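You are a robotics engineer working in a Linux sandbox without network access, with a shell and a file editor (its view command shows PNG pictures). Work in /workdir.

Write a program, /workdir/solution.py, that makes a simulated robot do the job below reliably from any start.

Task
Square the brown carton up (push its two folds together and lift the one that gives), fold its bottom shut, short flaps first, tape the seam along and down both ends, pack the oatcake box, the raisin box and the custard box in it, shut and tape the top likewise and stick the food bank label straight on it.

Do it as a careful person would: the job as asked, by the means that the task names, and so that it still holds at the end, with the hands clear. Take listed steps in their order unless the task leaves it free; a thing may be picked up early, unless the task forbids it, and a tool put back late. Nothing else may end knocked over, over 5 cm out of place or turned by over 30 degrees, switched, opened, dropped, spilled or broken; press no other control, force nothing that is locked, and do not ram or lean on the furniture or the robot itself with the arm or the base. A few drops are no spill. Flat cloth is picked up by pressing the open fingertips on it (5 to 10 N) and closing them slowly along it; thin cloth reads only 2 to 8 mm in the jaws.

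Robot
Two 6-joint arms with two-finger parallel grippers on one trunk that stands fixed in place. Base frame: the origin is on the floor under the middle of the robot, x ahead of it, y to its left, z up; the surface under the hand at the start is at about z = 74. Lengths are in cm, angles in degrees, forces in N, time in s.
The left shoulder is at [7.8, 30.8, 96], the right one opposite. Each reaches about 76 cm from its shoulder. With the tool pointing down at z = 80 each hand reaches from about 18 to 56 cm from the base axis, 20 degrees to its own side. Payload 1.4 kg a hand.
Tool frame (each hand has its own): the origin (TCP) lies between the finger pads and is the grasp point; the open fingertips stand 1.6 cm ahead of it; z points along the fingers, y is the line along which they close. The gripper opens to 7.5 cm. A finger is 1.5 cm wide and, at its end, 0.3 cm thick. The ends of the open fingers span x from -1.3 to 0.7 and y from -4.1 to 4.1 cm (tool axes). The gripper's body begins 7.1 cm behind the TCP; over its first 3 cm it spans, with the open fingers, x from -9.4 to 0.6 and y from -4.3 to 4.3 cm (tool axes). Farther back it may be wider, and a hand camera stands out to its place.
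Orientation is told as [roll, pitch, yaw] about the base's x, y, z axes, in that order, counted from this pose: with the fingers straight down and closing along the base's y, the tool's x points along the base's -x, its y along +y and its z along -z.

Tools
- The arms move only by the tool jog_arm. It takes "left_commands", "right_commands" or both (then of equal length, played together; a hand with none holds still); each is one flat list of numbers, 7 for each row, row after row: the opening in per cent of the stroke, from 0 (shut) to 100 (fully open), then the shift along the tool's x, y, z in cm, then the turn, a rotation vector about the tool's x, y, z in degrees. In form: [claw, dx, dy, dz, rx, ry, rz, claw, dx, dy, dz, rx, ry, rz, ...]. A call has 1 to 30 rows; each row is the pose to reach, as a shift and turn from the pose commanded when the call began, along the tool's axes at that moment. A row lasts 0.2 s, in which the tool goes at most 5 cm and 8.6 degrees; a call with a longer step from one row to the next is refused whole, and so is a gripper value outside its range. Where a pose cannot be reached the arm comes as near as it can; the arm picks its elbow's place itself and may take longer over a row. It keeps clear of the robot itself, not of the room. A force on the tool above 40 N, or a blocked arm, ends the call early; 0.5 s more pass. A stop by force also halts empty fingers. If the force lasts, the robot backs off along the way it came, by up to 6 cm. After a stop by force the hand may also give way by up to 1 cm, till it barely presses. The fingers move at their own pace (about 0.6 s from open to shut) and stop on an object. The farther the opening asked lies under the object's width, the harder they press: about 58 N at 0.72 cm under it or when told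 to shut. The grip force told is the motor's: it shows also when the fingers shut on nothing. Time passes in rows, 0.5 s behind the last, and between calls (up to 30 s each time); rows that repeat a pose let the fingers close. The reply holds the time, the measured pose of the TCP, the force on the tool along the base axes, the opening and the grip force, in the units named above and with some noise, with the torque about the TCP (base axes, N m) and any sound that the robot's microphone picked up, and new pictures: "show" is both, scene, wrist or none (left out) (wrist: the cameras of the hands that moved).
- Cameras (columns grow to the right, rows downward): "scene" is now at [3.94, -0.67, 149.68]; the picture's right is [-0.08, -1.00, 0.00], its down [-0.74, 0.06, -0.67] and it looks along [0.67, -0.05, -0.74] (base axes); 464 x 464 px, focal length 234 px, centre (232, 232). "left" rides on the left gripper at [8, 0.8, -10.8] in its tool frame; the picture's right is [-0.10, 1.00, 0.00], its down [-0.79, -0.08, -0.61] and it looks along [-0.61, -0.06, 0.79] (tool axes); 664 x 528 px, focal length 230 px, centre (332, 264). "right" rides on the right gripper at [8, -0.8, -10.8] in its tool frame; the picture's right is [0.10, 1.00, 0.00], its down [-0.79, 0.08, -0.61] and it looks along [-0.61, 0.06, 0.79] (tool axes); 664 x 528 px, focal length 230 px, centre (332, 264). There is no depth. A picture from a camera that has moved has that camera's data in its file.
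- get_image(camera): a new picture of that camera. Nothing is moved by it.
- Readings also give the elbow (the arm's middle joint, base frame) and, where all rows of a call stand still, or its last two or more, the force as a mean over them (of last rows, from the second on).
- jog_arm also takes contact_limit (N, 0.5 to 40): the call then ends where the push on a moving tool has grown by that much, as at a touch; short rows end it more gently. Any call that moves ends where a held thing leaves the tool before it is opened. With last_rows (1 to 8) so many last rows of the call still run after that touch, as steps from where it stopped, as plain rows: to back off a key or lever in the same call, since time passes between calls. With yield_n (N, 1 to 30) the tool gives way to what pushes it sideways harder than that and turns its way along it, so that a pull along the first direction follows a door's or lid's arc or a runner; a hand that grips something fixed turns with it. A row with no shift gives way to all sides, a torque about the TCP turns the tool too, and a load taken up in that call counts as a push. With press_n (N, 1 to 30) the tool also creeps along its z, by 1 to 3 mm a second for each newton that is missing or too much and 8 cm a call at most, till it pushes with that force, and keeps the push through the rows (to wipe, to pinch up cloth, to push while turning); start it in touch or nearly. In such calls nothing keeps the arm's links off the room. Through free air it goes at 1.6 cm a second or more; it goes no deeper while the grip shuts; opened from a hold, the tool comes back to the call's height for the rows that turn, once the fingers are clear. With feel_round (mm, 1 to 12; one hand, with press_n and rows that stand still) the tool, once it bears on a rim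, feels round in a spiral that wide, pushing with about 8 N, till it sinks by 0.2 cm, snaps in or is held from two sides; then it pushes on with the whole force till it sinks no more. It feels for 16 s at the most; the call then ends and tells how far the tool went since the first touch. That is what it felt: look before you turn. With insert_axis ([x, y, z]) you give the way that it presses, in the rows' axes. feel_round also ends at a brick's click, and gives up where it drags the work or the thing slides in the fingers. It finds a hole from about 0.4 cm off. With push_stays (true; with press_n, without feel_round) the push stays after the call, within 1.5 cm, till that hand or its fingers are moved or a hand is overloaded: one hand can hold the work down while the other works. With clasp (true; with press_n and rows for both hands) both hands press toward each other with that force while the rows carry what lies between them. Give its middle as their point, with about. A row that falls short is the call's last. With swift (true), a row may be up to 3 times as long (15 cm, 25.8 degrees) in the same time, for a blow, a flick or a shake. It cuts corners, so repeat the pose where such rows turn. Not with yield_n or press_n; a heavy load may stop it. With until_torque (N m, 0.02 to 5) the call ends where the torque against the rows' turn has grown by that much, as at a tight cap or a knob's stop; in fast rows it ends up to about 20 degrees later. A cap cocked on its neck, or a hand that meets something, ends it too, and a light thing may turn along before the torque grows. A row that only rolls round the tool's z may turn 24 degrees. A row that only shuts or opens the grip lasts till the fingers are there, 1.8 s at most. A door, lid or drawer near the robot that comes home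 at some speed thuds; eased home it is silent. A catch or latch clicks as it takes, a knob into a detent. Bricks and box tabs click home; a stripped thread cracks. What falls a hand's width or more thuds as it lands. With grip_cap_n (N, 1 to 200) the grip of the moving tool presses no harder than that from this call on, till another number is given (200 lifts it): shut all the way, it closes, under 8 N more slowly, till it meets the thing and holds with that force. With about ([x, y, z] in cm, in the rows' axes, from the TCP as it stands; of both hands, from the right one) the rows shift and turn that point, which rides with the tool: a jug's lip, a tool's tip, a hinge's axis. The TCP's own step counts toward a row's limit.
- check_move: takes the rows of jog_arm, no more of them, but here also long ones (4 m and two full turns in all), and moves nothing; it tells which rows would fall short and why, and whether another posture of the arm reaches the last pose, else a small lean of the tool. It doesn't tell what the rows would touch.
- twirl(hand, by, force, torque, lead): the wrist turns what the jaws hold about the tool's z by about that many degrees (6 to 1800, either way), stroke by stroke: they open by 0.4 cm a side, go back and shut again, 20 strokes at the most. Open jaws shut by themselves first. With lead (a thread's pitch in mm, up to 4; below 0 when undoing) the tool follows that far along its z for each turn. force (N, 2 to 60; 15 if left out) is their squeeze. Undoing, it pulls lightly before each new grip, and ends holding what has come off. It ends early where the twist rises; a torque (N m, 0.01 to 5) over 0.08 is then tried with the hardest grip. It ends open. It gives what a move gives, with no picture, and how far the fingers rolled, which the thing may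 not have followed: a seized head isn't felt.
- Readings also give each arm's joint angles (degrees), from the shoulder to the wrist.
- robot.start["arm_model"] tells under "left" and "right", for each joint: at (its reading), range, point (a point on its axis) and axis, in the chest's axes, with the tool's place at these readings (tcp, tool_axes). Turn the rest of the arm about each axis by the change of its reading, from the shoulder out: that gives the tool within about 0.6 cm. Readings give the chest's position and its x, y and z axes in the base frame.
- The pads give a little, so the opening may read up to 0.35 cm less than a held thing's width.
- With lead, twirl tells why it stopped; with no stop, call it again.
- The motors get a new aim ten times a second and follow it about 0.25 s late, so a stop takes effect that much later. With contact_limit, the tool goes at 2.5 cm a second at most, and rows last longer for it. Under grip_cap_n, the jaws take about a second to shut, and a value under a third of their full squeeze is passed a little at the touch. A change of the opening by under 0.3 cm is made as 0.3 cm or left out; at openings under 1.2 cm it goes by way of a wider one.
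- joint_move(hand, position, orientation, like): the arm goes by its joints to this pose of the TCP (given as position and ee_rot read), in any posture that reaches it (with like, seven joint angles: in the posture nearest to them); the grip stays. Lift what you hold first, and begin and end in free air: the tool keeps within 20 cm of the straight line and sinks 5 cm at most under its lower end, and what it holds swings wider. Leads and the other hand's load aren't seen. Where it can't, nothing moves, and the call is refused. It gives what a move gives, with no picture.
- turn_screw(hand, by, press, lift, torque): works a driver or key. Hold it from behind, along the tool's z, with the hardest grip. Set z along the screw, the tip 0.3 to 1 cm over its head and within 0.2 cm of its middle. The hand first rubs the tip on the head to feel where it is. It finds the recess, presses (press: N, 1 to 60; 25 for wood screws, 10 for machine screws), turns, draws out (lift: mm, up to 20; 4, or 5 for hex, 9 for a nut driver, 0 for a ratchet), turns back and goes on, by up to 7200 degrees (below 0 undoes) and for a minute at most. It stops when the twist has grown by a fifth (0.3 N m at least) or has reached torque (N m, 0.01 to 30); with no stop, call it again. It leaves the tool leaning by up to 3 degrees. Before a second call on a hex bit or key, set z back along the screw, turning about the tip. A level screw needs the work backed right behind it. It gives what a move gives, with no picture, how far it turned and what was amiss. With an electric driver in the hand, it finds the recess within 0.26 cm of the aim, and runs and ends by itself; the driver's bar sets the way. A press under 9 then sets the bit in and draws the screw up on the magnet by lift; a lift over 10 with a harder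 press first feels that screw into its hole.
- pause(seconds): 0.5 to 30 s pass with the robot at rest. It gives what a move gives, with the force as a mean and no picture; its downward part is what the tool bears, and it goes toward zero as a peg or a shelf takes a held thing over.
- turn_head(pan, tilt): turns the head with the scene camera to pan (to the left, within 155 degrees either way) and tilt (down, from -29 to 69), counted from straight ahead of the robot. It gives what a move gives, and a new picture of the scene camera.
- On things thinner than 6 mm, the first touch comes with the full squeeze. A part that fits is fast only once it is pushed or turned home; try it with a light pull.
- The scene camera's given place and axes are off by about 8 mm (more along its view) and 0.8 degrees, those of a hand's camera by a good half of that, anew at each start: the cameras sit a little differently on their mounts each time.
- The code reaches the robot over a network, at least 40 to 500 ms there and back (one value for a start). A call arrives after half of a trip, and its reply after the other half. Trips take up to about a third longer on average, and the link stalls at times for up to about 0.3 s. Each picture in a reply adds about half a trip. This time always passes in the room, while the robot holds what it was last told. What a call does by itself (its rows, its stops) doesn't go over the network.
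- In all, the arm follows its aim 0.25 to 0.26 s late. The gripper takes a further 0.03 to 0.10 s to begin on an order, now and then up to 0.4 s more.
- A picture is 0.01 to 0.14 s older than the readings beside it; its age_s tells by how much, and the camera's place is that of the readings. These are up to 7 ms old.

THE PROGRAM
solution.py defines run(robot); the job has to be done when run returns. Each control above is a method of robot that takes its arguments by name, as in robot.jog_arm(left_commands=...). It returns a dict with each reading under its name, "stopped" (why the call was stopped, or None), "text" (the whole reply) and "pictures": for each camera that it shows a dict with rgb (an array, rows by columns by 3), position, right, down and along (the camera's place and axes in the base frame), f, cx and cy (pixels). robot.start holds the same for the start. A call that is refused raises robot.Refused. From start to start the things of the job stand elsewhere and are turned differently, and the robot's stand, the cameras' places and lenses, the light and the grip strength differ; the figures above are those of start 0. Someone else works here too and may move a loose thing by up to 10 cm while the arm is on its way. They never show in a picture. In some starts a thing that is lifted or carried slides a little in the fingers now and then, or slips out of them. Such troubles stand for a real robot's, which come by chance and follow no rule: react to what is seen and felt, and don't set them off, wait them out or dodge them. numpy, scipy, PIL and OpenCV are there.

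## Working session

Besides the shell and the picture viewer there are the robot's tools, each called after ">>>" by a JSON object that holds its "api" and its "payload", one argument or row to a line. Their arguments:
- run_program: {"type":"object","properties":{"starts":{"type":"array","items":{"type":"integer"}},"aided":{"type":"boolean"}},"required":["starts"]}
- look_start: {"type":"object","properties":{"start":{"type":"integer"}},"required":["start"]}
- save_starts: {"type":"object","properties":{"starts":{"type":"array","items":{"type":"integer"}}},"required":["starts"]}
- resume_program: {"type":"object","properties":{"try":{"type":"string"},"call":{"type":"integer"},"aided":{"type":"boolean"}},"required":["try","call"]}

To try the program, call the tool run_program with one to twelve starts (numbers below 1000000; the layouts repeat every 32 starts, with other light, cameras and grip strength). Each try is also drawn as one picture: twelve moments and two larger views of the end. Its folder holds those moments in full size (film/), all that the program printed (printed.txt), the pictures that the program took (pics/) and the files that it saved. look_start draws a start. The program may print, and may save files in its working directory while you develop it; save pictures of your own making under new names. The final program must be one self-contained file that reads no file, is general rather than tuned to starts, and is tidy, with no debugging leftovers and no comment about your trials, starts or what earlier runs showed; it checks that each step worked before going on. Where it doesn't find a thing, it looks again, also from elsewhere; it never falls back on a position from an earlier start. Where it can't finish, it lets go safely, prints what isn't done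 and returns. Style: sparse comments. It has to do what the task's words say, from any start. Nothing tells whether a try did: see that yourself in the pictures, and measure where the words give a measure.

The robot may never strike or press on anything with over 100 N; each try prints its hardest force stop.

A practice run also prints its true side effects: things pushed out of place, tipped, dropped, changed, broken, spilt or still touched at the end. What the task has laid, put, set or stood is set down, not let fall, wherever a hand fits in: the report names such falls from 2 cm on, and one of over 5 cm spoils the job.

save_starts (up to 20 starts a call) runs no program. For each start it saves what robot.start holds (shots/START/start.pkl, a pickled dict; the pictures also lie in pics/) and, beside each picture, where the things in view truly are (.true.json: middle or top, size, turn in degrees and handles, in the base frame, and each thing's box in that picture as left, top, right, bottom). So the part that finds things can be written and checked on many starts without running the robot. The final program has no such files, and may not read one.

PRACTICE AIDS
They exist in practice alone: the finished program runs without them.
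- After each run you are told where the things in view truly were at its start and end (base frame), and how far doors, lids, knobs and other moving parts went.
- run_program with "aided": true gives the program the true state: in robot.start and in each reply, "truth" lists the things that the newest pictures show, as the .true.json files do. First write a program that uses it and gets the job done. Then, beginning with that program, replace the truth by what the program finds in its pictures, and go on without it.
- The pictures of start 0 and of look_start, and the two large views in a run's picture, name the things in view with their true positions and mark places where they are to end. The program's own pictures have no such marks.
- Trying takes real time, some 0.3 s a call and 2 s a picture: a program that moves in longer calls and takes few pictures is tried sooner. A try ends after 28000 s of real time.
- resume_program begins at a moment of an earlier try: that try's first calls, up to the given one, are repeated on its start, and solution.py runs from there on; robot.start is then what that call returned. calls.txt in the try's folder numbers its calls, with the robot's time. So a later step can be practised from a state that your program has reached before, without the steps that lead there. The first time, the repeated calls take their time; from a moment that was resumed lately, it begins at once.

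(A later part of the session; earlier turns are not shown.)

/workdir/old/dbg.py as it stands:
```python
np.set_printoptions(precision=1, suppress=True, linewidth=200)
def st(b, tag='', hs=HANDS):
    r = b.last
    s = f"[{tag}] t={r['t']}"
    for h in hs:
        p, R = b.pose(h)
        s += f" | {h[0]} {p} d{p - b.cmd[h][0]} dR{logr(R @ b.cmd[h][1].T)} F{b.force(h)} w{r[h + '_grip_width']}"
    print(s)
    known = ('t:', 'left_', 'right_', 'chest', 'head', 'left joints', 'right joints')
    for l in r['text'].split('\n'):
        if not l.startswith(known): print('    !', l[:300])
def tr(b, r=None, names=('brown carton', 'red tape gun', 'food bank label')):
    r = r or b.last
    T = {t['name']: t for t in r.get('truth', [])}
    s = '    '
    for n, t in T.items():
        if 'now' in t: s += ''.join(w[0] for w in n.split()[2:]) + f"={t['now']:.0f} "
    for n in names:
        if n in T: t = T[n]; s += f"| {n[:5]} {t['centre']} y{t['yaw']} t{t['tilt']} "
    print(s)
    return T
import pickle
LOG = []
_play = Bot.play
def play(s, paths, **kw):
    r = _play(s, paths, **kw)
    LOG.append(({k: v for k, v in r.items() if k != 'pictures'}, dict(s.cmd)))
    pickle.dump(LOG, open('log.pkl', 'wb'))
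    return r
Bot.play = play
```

```bash
cd /workdir && ls && ls src tmp && wc -l src/*.py && cat mk.py && cat src/exp19.py
```

```text
__pycache__
dry.py
dry2.py
mk.py
mk.sh
old
pics
runs
shots
solution.py
src
start0
tmp
v.py
src:
bot.py
core0.py
dbg.py
exp1.py
exp10.py
exp11.py
exp12.py
exp13.py
exp14.py
exp15.py
exp16.py
exp17.py
exp18.py
exp19.py
exp2.py
exp3.py
exp4.py
exp5.py
exp6.py
exp7.py
exp8.py
exp9.py
gunlib.py
kin.py
tiplib.py

tmp:
body.py
body2.py
bodyP.pkl
ck_lift.pkl
ck_pin.pkl
ck_square.pkl
ck_stand.pkl
flip.py
fr.py
gk.py
gm.py
hv.py
lay.py
lay0.png
lay1.png
lay2.py
log.pkl
m.png
m2.png
mont.py
pin.py
sp.py
t1.py
t2.py
t3.py
  140 src/bot.py
   48 src/core0.py
   58 src/dbg.py
   25 src/exp1.py
   35 src/exp10.py
   21 src/exp11.py
   20 src/exp12.py
   26 src/exp13.py
   25 src/exp14.py
   21 src/exp15.py
   42 src/exp16.py
   24 src/exp17.py
   20 src/exp18.py
   52 src/exp19.py
   24 src/exp2.py
   14 src/exp3.py
   30 src/exp4.py
   13 src/exp5.py
   14 src/exp6.py
   21 src/exp7.py
   28 src/exp8.py
   36 src/exp9.py
   16 src/gunlib.py
  146 src/kin.py
   11 src/tiplib.py
  910 total
import sys,glob,os,pickle,base64,subprocess
os.chdir('/workdir'); a=sys.argv[1:]; extra="RESUME = None\n"
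if '@' in a[-1]:
    run,tag=a.pop().split('@'); d=[r for r in sorted(glob.glob('runs/*')) if os.path.basename(r).startswith(run)][0]
    raw=open(f'{d}/ck_{tag}.pkl','rb').read(); t=pickle.loads(raw)[0]
    calls=[l.split() for l in open(d+'/calls.txt') if l[0].isdigit()]
    n=min(calls,key=lambda c:abs(float(c[1])-t)); print('resume',os.path.basename(d),'call',n,t)
    extra=f"RESUME = {base64.b64encode(raw).decode()!r}\nSTAGE = {tag!r}\n"
open('solution.py','w').write(''.join(open(f'src/{f}.py').read() for f in ['kin','bot','dbg']+a)+extra)
subprocess.run(['python3','-m','py_compile','solution.py']); subprocess.run(['date'])
def flat(b):
    t = peek(b)['brown carton front bottom flap']
    W = rotv(Z * (heading(t['axis']) - 90))
    return A(*t['pivot'][:2], 74) + W @ X * 5.1, W

def run(robot):
    b = Body(robot)
    restore(b); c, W, zr = b.v
    def S(th, out=0, f=0):
        tilt = np.interp(th, [0, 30, 80, 140], [48, 45, 25, 20])
        up = np.interp(th, [0, 20, 60, 90], [0, 0.8, 1.6, 0])
        r = np.interp(th, [60, 90], [15, 13.4])
        n = A(0, sin(th), cos(th))
        p = A(np.interp(th, [45, 100], [-10, 1]), -11.3 - r * cos(th), zr + r * sin(th)) - n * (0.35 + out) * (th > 60) - Y * out * (th <= 60)
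        F = f * (Y if th < 90 else n)
        return Aim(c + W @ p, W @ rotv([tilt, 0, 0]) @ lean(0, np.interp(th, [30, 100], [22, 5])), TIP + A(0, 0.35 * up, -up), f=W @ F, grip=0)
    b.move(right=[S(0, 2).but(Z * 0.3), S(0, -1).but(Z * 0.3)], step=0.6); say(b, 'touch')
    b.move(right=[S(t, 0, 6) for t in (0, 3, 10, 20, 30, 45, 60)], step=1.2, show='scene'); say(b, 60)
    for th in (90, 120, 140):
        b.move(right=[S(t, 0, 4) for t in (th - 15, th)], step=1.2, show='scene'); say(b, th)
    b.take(robot.pause(seconds=8))
    b.move(right=[S(t, 1) for t in (130, 115, 100)] + [S(91, 6)], step=1.5, show='scene'); say(b, 'off')
    b.move(b.left.aim.but((-2, 2, 2.5), f=(0, 0, 0)), step=1, show='scene'); say(b, 'off')
    checkpoint(b, 'square')
    flip(b)

def flip(b):
    T = peek(b); t = T['brown carton front bottom flap']; th = T['brown carton left wall']['now']
    yaw = heading(t['axis']) - 90; W = rotv(Z * yaw)
    c = A(*t['pivot'][:2], 74.2) + W @ A(5.1, -7.5 * cos(th), 7.5)
    def hand(h, c, beta, yaw, out=0, f=0):
        a, s = 32, SIDE[h]
        W = rotv(Z * yaw); n = -s * Y; d = A(sin(beta), 0, cos(beta))
        R = W @ frame(n * cos(a) + d * sin(a), s * (d * cos(a) - n * sin(a)))
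        return Aim(c - W @ n * (11.5 + out), R, f=W @ n * f + Z * (f > 0) * 0.65, grip=100)
    both = lambda *a, **k: (hand('left', *a, **k), hand('right', *a, **k))
    c = c + Z * 0.6
    b.move(b.left.aim.but((-1, 14, 10)), b.right.aim.but((0, -6, 5)))
    b.move(*both(c + Z * 9, 120, yaw, 6), swing=True); say(b, 'over')
    b.move(*both(c, 107, yaw, 3)); b.steady('left', 'right'); say(b, 'near')
    b.move(*both(c, 107, yaw, -0.8), step=1); say(b, 'touch')
    w, F = (norm(b.left.point() - b.right.point())) / 2 - 11.5, 4.5
    b.move(*both(c, 107, yaw, w, F), show='scene'); say(b, 'clasp')
    c2 = A(39, -4, 90)
    b.move(*both(c + A(-1, 0, 2.5), 107, yaw, w, F), step=1, show='scene'); say(b, 'lift')
    for k in range(1, 5):
        t = min(1, k / 2)
        b.move(*both((c + A(-1, 0, 2.5)) * (1 - t) + c2 * t, 107 + k * 90 / 4, yaw * (1 - t), w, F), step=1, turn=3, show='scene'); say(b, k)
    b.move(*both(c2 - Z * 3.5, 197, 0, w, F), step=1, show='scene'); say(b, 'down')
    b.move(*both(c2 - Z * 3.5, 197, 0, w, 0), step=1)
    b.move(*both(c2 - Z * 3.5, 190, 0, 5, 0), step=1, show='scene'); say(b, 'off')
    checkpoint(b, 'stand')
```

```bash
cd /workdir && cat src/kin.py src/bot.py src/dbg.py
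```

```text
import cv2
import numpy as np
from scipy.spatial.transform import Rotation as Rot

X, Y, Z = np.eye(3)
DOWN = np.diag([-1.0, 1.0, -1.0])


def A(*v):
    return np.array(v, float)


def norm(v):
    return float(np.linalg.norm(v))


def unit(v):
    return np.asarray(v, float) / norm(v)


def sin(a):
    return np.sin(np.radians(a))


def cos(a):
    return np.cos(np.radians(a))


def wrap(a, period=360):
    return (a + period / 2) % period - period / 2


def heading(v):
    return float(np.degrees(np.arctan2(v[1], v[0])))


def rotv(v):
    return cv2.Rodrigues(np.radians(np.asarray(v, float)))[0]


def logr(R):
    return Rot.from_matrix(R).as_rotvec(degrees=True)


def rpy(r, p, y):
    return rotv(Z * y) @ rotv(Y * p) @ rotv(X * r) @ DOWN


def to_rpy(R):
    return Rot.from_matrix(R @ DOWN).as_euler('xyz', degrees=True)


def frame(z, x):
    z = unit(z)
    x = unit(x - z * np.dot(x, z))
    return np.column_stack([x, np.cross(z, x), z])


def lean(way, tilt, roll=0):
    """Fingers tilted from straight down toward a heading, then rolled."""
    return rotv(Z * way) @ rotv(-Y * tilt) @ rotv(Z * roll) @ DOWN


# ---------------------------------------------------------------- arm model

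SIDE = {'left': 1, 'right': -1}
UPPER, FORE, BEND, WRIST, HAND, CRANK = 26.4, 25.22, 13.76, 7.4, 16.55, 4.45
LIMITS = np.array([[-148, 173], [-88, 118], [16, 175], [-88, 88], [2, 178], [-118, 118]], float)
STIFFNESS = A(80, 80, 80, 10, 10, 10)
FRICTION = A(0.33, 0.52, 0.55, 0.6, 0.52, 0.35)


def ik(hand, p, R):
    """Joint angles for a TCP pose, and their least distance from a limit."""
    s, z = SIDE[hand], R[:, 2]
    w = p - CRANK * R[:, 0] - HAND * z - A(6, 30 * s, 96)
    az = np.arctan2(w[1], w[0])
    e, n = A(np.cos(az), np.sin(az), 0), A(-np.sin(az), np.cos(az), 0)
    side = np.arcsin(np.clip(z @ n, -1, 1))
    pitch = (np.arctan2(z @ e, z[2]) + 0.5) % (2 * np.pi) - 0.5
    r = np.hypot(w[0], w[1]) - 2 - WRIST * np.sin(pitch)
    v = w[2] - WRIST * np.cos(pitch)
    c = (r * r + v * v - UPPER ** 2 - FORE ** 2) / (2 * UPPER * FORE)
    elbow = np.arccos(np.clip(c, -1, 1))
    shoulder = np.arctan2(r, v) - np.arctan2(FORE * np.sin(elbow), UPPER + FORE * np.cos(elbow))
    x0 = np.cos(pitch) * e - np.sin(pitch) * Z
    roll = np.arctan2(R[:, 0] @ np.cross(z, x0), R[:, 0] @ x0)
    q = np.degrees([-s * az, shoulder, elbow, pitch - shoulder - elbow, s * side, -s * roll])
    q += [0, 0, BEND, -BEND, 90, 0]
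    return q, min((q - LIMITS[:, 0]).min(), (LIMITS[:, 1] - q).min()) + min(0, (1 - c) * 200)


def chain(hand, q):
    """TCP pose, and a point and the axis of each joint."""
    s = SIDE[hand]
    e, n = A(cos(q[0]), -s * sin(q[0]), 0), A(s * sin(q[0]), cos(q[0]), 0)
    pitch, side, roll = q[1] + q[2] + q[3], s * (q[4] - 90), -s * q[5]
    p0 = A(6, 30 * s, 96)
    p1 = p0 + 2 * e
    p2 = p1 + UPPER * (sin(q[1]) * e + cos(q[1]) * Z)
    p3 = p2 + FORE * (sin(q[1] + q[2] - BEND) * e + cos(q[1] + q[2] - BEND) * Z)
    d = sin(pitch) * e + cos(pitch) * Z
    p4 = p3 + WRIST * d
    z, x0 = cos(side) * d + sin(side) * n, cos(pitch) * e - sin(pitch) * Z
    x = cos(roll) * x0 + sin(roll) * np.cross(z, x0)
    R = np.column_stack([x, np.cross(z, x), z])
    return p4 + CRANK * x + HAND * z, R, np.array([p0, p1, p2, p3, p4, p4]), np.array([-s * Z, n, n, n, -s * x0, -s * z])


def fk(hand, q):
    return chain(hand, q)[:2]


def give(hand, q, point, force):
    """Degrees by which the joints must be aimed further to exert a force at a point."""
    points, axes = chain(hand, q)[2:]
    return np.degrees(np.cross(axes, point - points) @ force / 100 / STIFFNESS)



# ---------------------------------------------------------------- arm shape

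PLATE = A(16, 87)
FINGER = np.array([[-0.3, 0.1, 1.0, 0.6], [-0.6, 0.3, -0.6, 0.9], [-0.6, 0.6, -2.6, 1.2], [-2.6, 0.6, -2.6, 1.1],
                   [-1, 1, -5, 1.7], [-4.2, 1, -5, 1.7]])
PALM = np.array([[x, y, -7.4, 1.6] for x in (-0.9, -4.4, -7.9) for y in (-2.8, 0, 2.8)]
                + [[-4.4, 0, -11.5, 3], [-4.4, 0, -16.5, 3.2], [1.5, 0, -12.2, 0.9], [5, 0, -12, 0.9], [8.5, 0, -11.6, 1.9]])


def balls(hand, q, width=0):
    """The hand and forearm as spheres (x, y, z, radius); the fingers come first."""
    p, R, joints, axes = chain(hand, q)
    finger = FINGER + [0, width / 2, 0, 0]
    tool = np.vstack([finger, finger * [1, -1, 1, 1], PALM])
    arm = [[*(joints[4] + SIDE[hand] * axes[4] * 6.5), 3.8], [*joints[3], 3.8]]
    arm += [[*(joints[2] + (joints[3] - joints[2]) * t), 3.5] for t in (0, 0.3, 0.55, 0.8)]
    return np.vstack([np.column_stack([p + tool[:, :3] @ R.T, tool[:, 3]]), arm])


def off_plate(s):
    d = s[:, [0, 2]] - PLATE
    return (np.linalg.norm(np.maximum(d, 0), axis=1) + np.minimum(d.max(1), 0) - s[:, 3]).min()


def apart(a, b):
    return (np.linalg.norm(a[:, None, :3] - b[None, :, :3], axis=2) - a[:, None, 3] - b[None, :, 3]).min()

# ---------------------------------------------------------------- motion

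HANDS = ('left', 'right')
TCP, TIP = A(0, 0, 0), A(-0.1, 0, 1.6)


class Aim:
    """Where the tool point `at` is to be, the tool's axes, the force it exerts and the grip."""

    def __init__(self, p, R, at=TIP, f=(0, 0, 0), grip=None):
        self.p, self.R, self.at, self.f, self.grip = A(*p), R, A(*at), A(*f), grip

    def point(self, at):
        return self.p + self.R @ (at - self.at)

    def but(self, by=(0, 0, 0), **changes):
        aim = Aim(**{**vars(self), **changes})
        aim.p = aim.p + A(*by)
        return aim

    def joints(self, hand):
        return ik(hand, self.point(TCP), self.R)


class Arm:
    def __init__(self, hand, reading):
        self.hand, self.load = hand, None
        self.grip = 100 if reading[hand + '_grip_width'] > 7 else 0
        self.read(reading)
        self.settle()

    def read(self, reading):
        hand = self.hand
        self.p, self.R = A(*reading[hand + '_position']), rpy(*reading[hand + '_ee_rot'])
        self.force, self.width = A(*reading[hand + '_force']), reading[hand + '_grip_width']

    def settle(self):
        self.sent = self.p, self.R
        self.aim = Aim(self.p, self.R, TCP, grip=self.grip)
        self.q, self.play, self.trim = self.aim.joints(self.hand)[0], np.zeros(6), np.zeros(6)

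    def point(self, at=TIP):
        return self.p + self.R @ at

    def command(self, aim):
        """The pose to ask for, so that the soft joints come to rest at the aim."""
        q = aim.joints(self.hand)[0]
        self.play = np.clip(self.play + (q - self.q) / 0.12, -1, 1)
        self.trim = self.trim * np.exp(-norm(q - self.q) / 40)
        self.q, self.aim, self.grip = q, aim, aim.grip
        ask = q + self.play * FRICTION + self.trim + give(self.hand, q, aim.p, aim.f)
        if self.load:
            ask += give(self.hand, q, aim.point(self.load[1]), self.load[0] * Z)
        return fk(self.hand, np.clip(ask, LIMITS[:, 0] + 0.7, LIMITS[:, 1] - 0.7))


def between(hand, a, b, t, swing):
    f = a.f + (b.f - a.f) * t
    if swing:
        qa, qb = a.joints(hand)[0], b.joints(hand)[0]
        p, R = fk(hand, qa + (qb - qa) * t)
        return Aim(p + R @ b.at, R, b.at, f, b.grip)
    start = a.point(b.at)
    return Aim(start + (b.p - start) * t, a.R @ rotv(logr(a.R.T @ b.R) * t), b.at, f, b.grip)


def span(a, b, step, turn):
    return max(norm(b[0] - a[0]) / step, norm(logr(a[1].T @ b[1])) / turn)


class Body:
    def __init__(self, robot):
        self.robot, self.last = robot, robot.start
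        self.arm = {hand: Arm(hand, robot.start) for hand in HANDS}
        self.left, self.right = self.arm['left'], self.arm['right']

    def take(self, reply):
        self.last = reply
        for arm in self.arm.values():
            arm.read(reply)
        return reply

    def move(self, left=None, right=None, step=4.0, turn=7.5, hold=0, swing=False, **options):
        """Runs the hands through their aims together; False if the robot stopped short."""
        ways = {h: list(w) if isinstance(w, (list, tuple)) else [w]
                for h, w in zip(HANDS, (left, right)) if w is not None}
        rows = {h: [] for h in ways}
        for k in range(max(map(len, ways.values()))):
            legs, count = {}, 1
            for h, way in ways.items():
                a, b = self.arm[h].aim, way[min(k, len(way) - 1)]
                b = b.but(grip=a.grip) if b.grip is None else b
                poses = [between(h, a, b, t, swing) for t in np.linspace(0, 1, 5 if swing else 2)]
                poses = [(m.point(TCP), m.R) for m in poses]
                length = sum(span(p, q, step, turn) for p, q in zip(poses, poses[1:]))
                legs[h], count = (a, b), max(count, int(np.ceil(max(length, norm(b.f - a.f) / 2.5))))
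            for i in range(1, count + 1):
                for h, (a, b) in legs.items():
                    rows[h].append((*self.arm[h].command(between(h, a, b, i / count, swing)), b.grip))
        return self.play({h: r + r[-1:] * hold for h, r in rows.items()}, **options)

    def play(self, rows, **options):
        queue, at = [], {h: self.arm[h].sent for h in rows}
        for row in zip(*rows.values()):
            row = dict(zip(rows, row))
            count = int(max(span(at[h], row[h], 4.9, 8.4) for h in row)) + 1
            for t in np.arange(1, count + 1) / count:
                queue.append({h: (at[h][0] + (p - at[h][0]) * t, at[h][1] @ rotv(logr(at[h][1].T @ R) * t), grip)
                              for h, (p, R, grip) in row.items()})
            at = row
        for i in range(0, len(queue), 30):
            part, commands = queue[i:i + 30], {}
            for h in rows:
                p, R = self.arm[h].sent
                commands[h + '_commands'] = [float(v) for row in part for v in
                                             (row[h][2], *(R.T @ (row[h][0] - p)), *logr(R.T @ row[h][1]))]
                self.arm[h].sent = part[-1][h][:2]
            reply = self.take(self.robot.jog_arm(**commands, **options))
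            if reply['stopped'] or 'out of reach' in reply['text']:
                for h in HANDS if reply['stopped'] else rows:
                    self.arm[h].settle()
                return False
        return True

    def steady(self, *hands, within=0.15, tries=3):
        """Trims the joints of hands in free air until the readings meet the aims."""
        for _ in range(tries):
            rows = {}
            for h in hands:
                arm = self.arm[h]
                if norm(arm.point(arm.aim.at) - arm.aim.p) > within:
                    error = arm.q - ik(h, arm.p, arm.R)[0]
                    off = np.abs(error) > 0.1
                    arm.trim = arm.trim + np.where(off & (arm.play * error > 0), np.clip(error, -3, 3), 0)
                    arm.play = np.where(off, np.sign(error), arm.play)
                    rows[h] = [(*arm.command(arm.aim), arm.grip)]
            if not rows or not self.play(rows):
                break

import pickle, base64, sys
np.set_printoptions(precision=1, suppress=True, linewidth=200)
LOG = []
KNOWN = ('t:', 'left_', 'right_', 'chest', 'head', 'left joints', 'right joints', 'stops so far')
def truth(b):
    return {t['name']: t for t in b.last.get('truth', [])}
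def say(b, tag='', names=('brown carton',), hands=HANDS):
    s = f"[{tag}] t{b.last['t']:.0f}"
    for h in hands:
        a = b.arm[h]; p = a.point(a.aim.at)
        s += f" {h[0].upper()}{p} e{p - a.aim.p} F{a.force.round().astype(int)}"
    T = truth(b)
    s += ' ' + ' '.join(''.join(w[0] for w in n.split()[2:]) + f"={t['now']:.0f}" for n, t in sorted(T.items()) if 'now' in t and abs(t['now']) > 0.5)
    for n in names:
        if n in T: t = T[n]; s += f" |{n[:5]} {t['centre']} y{t['yaw']:.0f} t{t['tilt']}"
    print(s.replace('  ', ' '))
_play = Body.play
def play(s, rows, **kw):
    for h, r in rows.items():
        q, m = s.arm[h].aim.joints(h)
        if m < 0: print('UNREACHABLE', h, s.arm[h].aim.p, q.round(), round(m, 1))
    ok = _play(s, rows, **kw)
    for l in s.last['text'].split('\n'):
        if l and not l.startswith(KNOWN): print('   !', l[:220])
    LOG.append(({k: v for k, v in s.last.items() if k != 'pictures'}, {h: a.sent for h, a in s.arm.items()}))
    pickle.dump(LOG, open('log.pkl', 'wb'))
    return ok
Body.play = play
def checkpoint(b, tag):
    st = {k: v for k, v in vars(b).items() if k not in ('robot', 'last')}
    def plain(v):
        if isinstance(v, dict): return {k: plain(x) for k, x in v.items()}
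        if isinstance(v, (list, tuple)): return type(v)(plain(x) for x in v)
        if type(v).__name__ in globals() and hasattr(v, '__dict__'): return {'__class': type(v).__name__, **plain(vars(v))}
        return v
    pickle.dump((b.last['t'], plain(st), {k: v for k, v in b.last.items() if k != 'pictures'}), open(f'ck_{tag}.pkl', 'wb'))
def restore(b):
    def build(v):
            d = {k: build(x) for k, x in v.items() if k != '__class'}
            if '__class' in v:
                o = object.__new__(globals()[v['__class']]); o.__dict__.update(d); return o
            return d
        if isinstance(v, (list, tuple)): return type(v)(build(x) for x in v)
        return v
    vars(b).update(build(pickle.loads(base64.b64decode(RESUME))[1]))
    b.left, b.right = b.arm['left'], b.arm['right']
    b.take(b.robot.start)
def peek(b, cams=('scene', 'left', 'right')):
    """True carton frame: columns along the length (to the left wall), to the back wall, to the bottom; and its middle."""
    T = {}
    for cam in cams:
        T.update({t['name']: t for t in b.robot.get_image(camera=cam).get('truth', b.last.get('truth', []))})
        b.last = {**b.last, 'truth': list(T.values())}
        piv = {k[13:]: A(*t['pivot']) for k, t in T.items() if 'flap' in k}
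        pairs = lambda s: [piv[f'{w} bottom flap'] - piv[f'{w} top flap'] for w in s if f'{w} bottom flap' in piv and f'{w} top flap' in piv]
        if 'front bottom flap' in piv and 'back bottom flap' in piv or 'left bottom flap' in piv and 'right bottom flap' in piv: break
    return T
```

>>> {"api": "resume_program", "payload": {
  "try": "040_start27",
  "call": 9,
  "aided": true
}}

```text
start 27: the program ran to its end; ended at 71 s after 25 calls; force stops 0; side effects: none; picture: runs/041_start27/film.png
truly, at the start (base frame, cm): brown carton middle [43.8, -4.0, 74.2], turned -91.0 degrees; oatcake box middle [36.5, 20.0, 76.0], turned -87.0 degrees; brown carton inside top [39.3, -3.9, 81.8], turned -91.0 degrees; raisin box middle [46.7, 25.9, 75.8], turned 72.0 degrees; custard box middle [58.1, 17.8, 76.1], turned 4.0 degrees; food bank label middle [69.0, 10.0, 81.5], turned -90.0 degrees; brown carton front bottom flap middle [34.9, -3.8, 74.2], turned to 0.0 degrees (shut 90.0, open 0.0); brown carton left bottom flap middle [35.3, -0.3, 74.8], turned to 0.0 degrees (shut 90.0, open 0.0); brown carton back bottom flap middle [34.7, -18.8, 75.1], turned to 0.0 degrees (shut 90.0, open 0.0); brown carton left wall middle [43.8, -0.4, 74.8], turned to 2.0 degrees (shut 90.0, open 0.0); brown carton back wall middle [43.6, -18.9, 75.1], turned to 178.0 degrees (shut 90.0, open 0.0); brown carton front top flap middle [52.6, -4.1, 74.2], turned to 0.0 degrees (shut 90.0, open 0.0); brown carton left top flap middle [52.3, -0.5, 74.8], turned to 0.0 degrees (shut 90.0, open 0.0); brown carton back top flap middle [52.5, -19.1, 75.1], turned to 0.0 degrees (shut 90.0, open 0.0); red tape gun middle [53.4, -39.6, 76.9], turned 10.0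 degrees
truly, at the end (base frame, cm): brown carton middle [39.5, -0.4, 74.2], turned -92.0 degrees; oatcake box middle [34.7, 17.6, 76.0], turned -90.0 degrees; brown carton inside top [35.1, -0.3, 81.8], turned -92.0 degrees; raisin box middle [46.7, 25.9, 75.8], turned 72.0 degrees; custard box middle [58.1, 17.8, 76.1], turned 4.0 degrees; food bank label middle [69.0, 10.0, 81.5], turned -90.0 degrees; brown carton left wall middle [39.9, 8.5, 81.6], turned to 72.2 degrees (shut 90.0, open 0.0); brown carton right wall middle [39.0, -13.9, 81.5], turned to 72.2 degrees (shut 90.0, open 0.0); brown carton left bottom flap middle [31.4, 8.7, 81.6], turned to 1.0 degrees (shut 90.0, open 0.0); brown carton left top flap middle [48.4, 8.1, 81.6], turned to -0.0 degrees (shut 90.0, open 0.0); brown carton right top flap middle [47.5, -14.2, 81.4], turned to -0.0 degrees (shut 90.0, open 0.0); brown carton right bottom flap middle [30.5, -13.5, 81.5], turned to 1.3 degrees (shut 90.0, open 0.0); brown carton back wall middle [39.4, -5.0, 88.8], turned to 107.8 degrees (shut 90.0, open 0.0); brown carton back top flap middle [48.2, -5.3, 88.8], turned to 0.1 degrees (shut 90.0, open 0.0); brown carton back bottom flap middle [30.5, -4.6, 88.9], turned to -0.9 degrees (shut 90.0, open 0.0); brown carton front bottom flap middle [30.7, -0.1, 74.2], turned to 0.2 degrees (shut 90.0, open 0.0)
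truly, parts that move: brown carton front bottom flap turns from 90 (shut) to 0 (open) degrees: 0 at the start, -2.6 to 0.2 on the way, 0.2 at the end; brown carton left bottom flap turns from 90 (shut) to 0 (open) degrees: 0 at the start, 0 to 1 on the way, 1 at the end; brown carton back bottom flap turns from 90 (shut) to 0 (open) degrees: 0 at the start, -1.3 to 0 on the way, -0.9 at the end; brown carton left wall turns from 90 (shut) to 0 (open) degrees: 2 at the start, 2 to 135 on the way, 72.2 at the end; brown carton back wall turns from 90 (shut) to 0 (open) degrees: 178 at the start, 45 to 178 on the way, 107.8 at the end; brown carton front top flap turns from 90 (shut) to 0 (open) degrees: 0 at the start, 0 to 1.3 on the way, 1 at the end; brown carton left top flap turns from 90 (shut) to 0 (open) degrees: 0 at the start, 0 to 0 on the way, -0 at the end; brown carton back top flap turns from 90 (shut) to 0 (open) degrees: 0 at the start, 0 to 0.1 on the way, 0.1 at the end
0.1 -3. 77. ] e[-0.1 0.3 -0.4] F[ 3 -4 -3] R[ 42.9 -21.4 87. ] e[-0.  0. -0.3] F[4 1 0] bbf=-1 bw=88 ftf=1 lw=92 rbf=1 |brown [44.7, -3.9, 74.2] y-92 t0
[over] t48 L[45.3 13.8 91.2] e[-0.1 -0. -0.1] F[ 0 -1 0] R[ 43.9 -21.1 91.1] e[-0.1 0.1 -0.2] F[0 0 1] bbf=-1 bw=90 ftf=1 lw=90 rbf=1 |brown [44.7, -3.9, 74.2] y-92 t0
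UNREACHABLE left [45.3 10.8 82.3] [ 12.  50. 148. -94.  41. -86.] -5.9
UNREACHABLE left [45.3 10.8 82.3] [ 12.  50. 148. -94.  41. -86.] -5.9
UNREACHABLE left [45.3 10.8 82.3] [ 12.  50. 148. -94.  41. -86.] -5.9
UNREACHABLE left [45.3 10.8 82.3] [ 12.  50. 148. -94.  41. -86.] -5.9
[near] t53 L[45.4 10.8 82. ] e[ 0.1 -0. -0.3] F[ 4 2 29] R[ 44.2 -18.2 82.4] e[0.1 0. 0.1] F[-2 -2 4] bbf=-1 bw=90 ftf=1 lw=90 rbf=1 |brown [44.7, -3.9, 74.2] y-92 t0
UNREACHABLE left [45.1  7.  82.3] [ 19.  50. 146. -94.  48. -83.] -6.0
[touch] t54 L[46.7 8.2 82.3] e[ 1.5 1.2 -0. ] F[ 3 6 22] R[ 44.2 -14.4 82.4] e[-0. -0.  0.1] F[ 1 -1 3] bbf=-1 bw=90 ftf=1 lw=90 rbf=1 |brown [44.8, -3.1, 74.2] y-93 t0
UNREACHABLE left [45.2  7.6 82.3] [ 18.  50. 146. -94.  47. -84.] -6.1
[clasp] t55 L[46.1 8. 82.3] e[ 1.  0.4 -0. ] F[ 6 3 15] R[ 43.6 -14.4 82.4] e[-0.7 0.7 0.1] F[-1 -1 -1] bbf=-1 bw=91 ftf=1 lw=89 rbf=1 |brown [44.3, -3.1, 74.2] y-94 t0
UNREACHABLE left [44.2  7.6 84.8] [ 19.  43. 150. -91.  48. -84.] -3.0
[lift] t57 L[43.3 7.8 82.5] e[-0.8 0.1 -2.3] F[ 2 3 -2] R[ 42.7 -14.7 84.7] e[-0.6 0.3 -0.1] F[ 2 -1 -7] bbf=-1 bw=99 ftf=1 lw=81 rbf=1 |brown [42.5, -3.1, 75.3] y-89 t6
[1] t59 L[41.5 6.5 88.2] e[-0.1 -1.  0.8] F[ 1 2 -4] R[ 40.8 -14.9 87.6] e[-0.3 0.3 0.2] F[ 0 -2 -4] bbf=-1 bw=110 ftf=1 lw=70 rbf=1 |brown [40.2, -3.6, 77.2] y-89 t16
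[2] t61 L[38.8 6.1 90.9] e[-0.2 -1.3 0.9] F[ 2 0 -3] R[ 38.7 -14.8 90.3] e[-0.3 0.5 0.3] F[ 3 -4 -4] bbf=-1 bw=115 ftf=1 lw=65 rbf=1 |brown [40.4, -2.3, 77.2] y-87 t16
[3] t64 L[38.9 5.8 91.3] e[-0.1 -1.6 1.3] F[-4 -1 0] R[ 38.6 -14.5 90.6] e[-0.4 0.8 0.6] F[-5 2 1] bbf=-1 bw=103 ftf=1 lw=77 rbf=1 |brown [39.8, -0.6, 74.2] y-91 t0
[4] t66 L[38.9 5.9 91.2] e[-0.1 -1.5 1.2] F[-5 -1 -1] R[ 38.8 -14.6 90.8] e[-0.2 0.8 0.8] F[-5 1 1] bbf=-1 bw=103 ftf=1 lw=77 rbf=1 |brown [39.8, -0.6, 74.2] y-91 t0
[down] t68 L[40.1 4.7 90.7] e[ 1.1 -2.6 4.2] F[ 0 -1 8] R[ 40.3 -14.2 90. ] e[1.3 1.1 3.5] F[ 1 -2 7] bbf=-1 bw=103 ftf=1 lw=77 rbf=1 |brown [39.8, -0.6, 74.2] y-91 t0
[off] t70 L[38.8 12.5 86.2] e[-0.2 -0. -0.3] F[ 2 -2 -2] R[ 39. -20.5 86.5] e[-0. -0. -0.] F[1 1 0] bbf=-1 bw=108 ftf=1 lbf=1 lw=72 rbf=1 |brown [39.5, -0.4, 74.2] y-92 t0
```

```bash
cd /workdir && head -12 runs/041_start27/printed.txt; ls runs/041_start27/pics | head -40
```

```text
[touch] t19 L[31.6 -5.1 74.3] e[-0.6 0.2 -0.5] F[-5 -1 21] R[ 33.2 -29.2 73.8] e[-0.2 -0.4 -0.3] F[ 1 -4 -2] bw=178 lw=2 |brown [44.5, -4.1, 74.2] y-93 t0
[60] t23 L[31.6 -5. 74.4] e[-0.5 0.3 -0.5] F[-4 0 23] R[ 35. -21.1 87. ] e[-1.7 1.4 0.2] F[-5 -2 -1] bbf=-1 bw=119 fbf=-3 ftf=1 lw=61 rbf=6 |brown [44.6, -3.9, 74.3] y-92 t1
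[90] t26 L[31.6 -5. 74.4] e[-0.5 0.3 -0.5] F[-4 0 21] R[ 42.5 -14.6 87.5] e[-0.5 1.1 0.3] F[-5 -2 -1] bbf=-1 bw=87 fbf=-2 ftf=1 lw=93 rbf=1 |brown [44.6, -3.9, 74.2] y-92 t1
[120] t28 L[31.6 -5. 74.4] e[-0.5 0.3 -0.4] F[-4 -1 22] R[45.4 -8. 85.7] e[0. 1. 0.1] F[-6 -4 0] bbf=-1 bw=58 ftf=1 lw=122 rbf=1 rw=122 |brown [44.6, -3.9, 74.2] y-92 t0
[140] t29 L[31.7 -5. 74.4] e[-0.5 0.3 -0.4] F[-4 0 22] R[45.4 -5.5 83.8] e[-0.1 -0.1 1.2] F[-7 -9 8] bbf=-1 bw=45 ftf=1 lw=135 rbf=1 rw=135 |brown [44.6, -3.9, 74.2] y-92 t0
[off] t41 L[31.7 -5. 74.4] e[-0.5 0.3 -0.4] F[-4 2 23] R[ 42.9 -21.4 87. ] e[-0.  0. -0.3] F[ 3 1 -1] bbf=-1 bw=88 ftf=1 lw=92 rbf=1 |brown [44.7, -3.9, 74.2] y-92 t0
[off] t44 L[30.1 -3. 77. ] e[-0.1 0.3 -0.4] F[ 3 -4 -3] R[ 42.9 -21.4 87. ] e[-0.  0. -0.3] F[4 1 0] bbf=-1 bw=88 ftf=1 lw=92 rbf=1 |brown [44.7, -3.9, 74.2] y-92 t0
[over] t48 L[45.3 13.8 91.2] e[-0.1 -0. -0.1] F[ 0 -1 0] R[ 43.9 -21.1 91.1] e[-0.1 0.1 -0.2] F[0 0 1] bbf=-1 bw=90 ftf=1 lw=90 rbf=1 |brown [44.7, -3.9, 74.2] y-92 t0
UNREACHABLE left [45.3 10.8 82.3] [ 12.  50. 148. -94.  41. -86.] -5.9
UNREACHABLE left [45.3 10.8 82.3] [ 12.  50. 148. -94.  41. -86.] -5.9
UNREACHABLE left [45.3 10.8 82.3] [ 12.  50. 148. -94.  41. -86.] -5.9
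UNREACHABLE left [45.3 10.8 82.3] [ 12.  50. 148. -94.  41. -86.] -5.9
015_scene.json
015_scene.png
016_scene.json
016_scene.png
017_scene.json
017_scene.png
018_scene.json
018_scene.png
021_scene.json
021_scene.png
022_scene.json
022_scene.png
023_scene.json
023_scene.png
032_scene.json
032_scene.png
033_scene.json
033_scene.png
034_scene.json
034_scene.png
035_scene.json
035_scene.png
036_scene.json
036_scene.png
037_scene.json
037_scene.png
038_scene.json
038_scene.png
040_scene.json
040_scene.png
```

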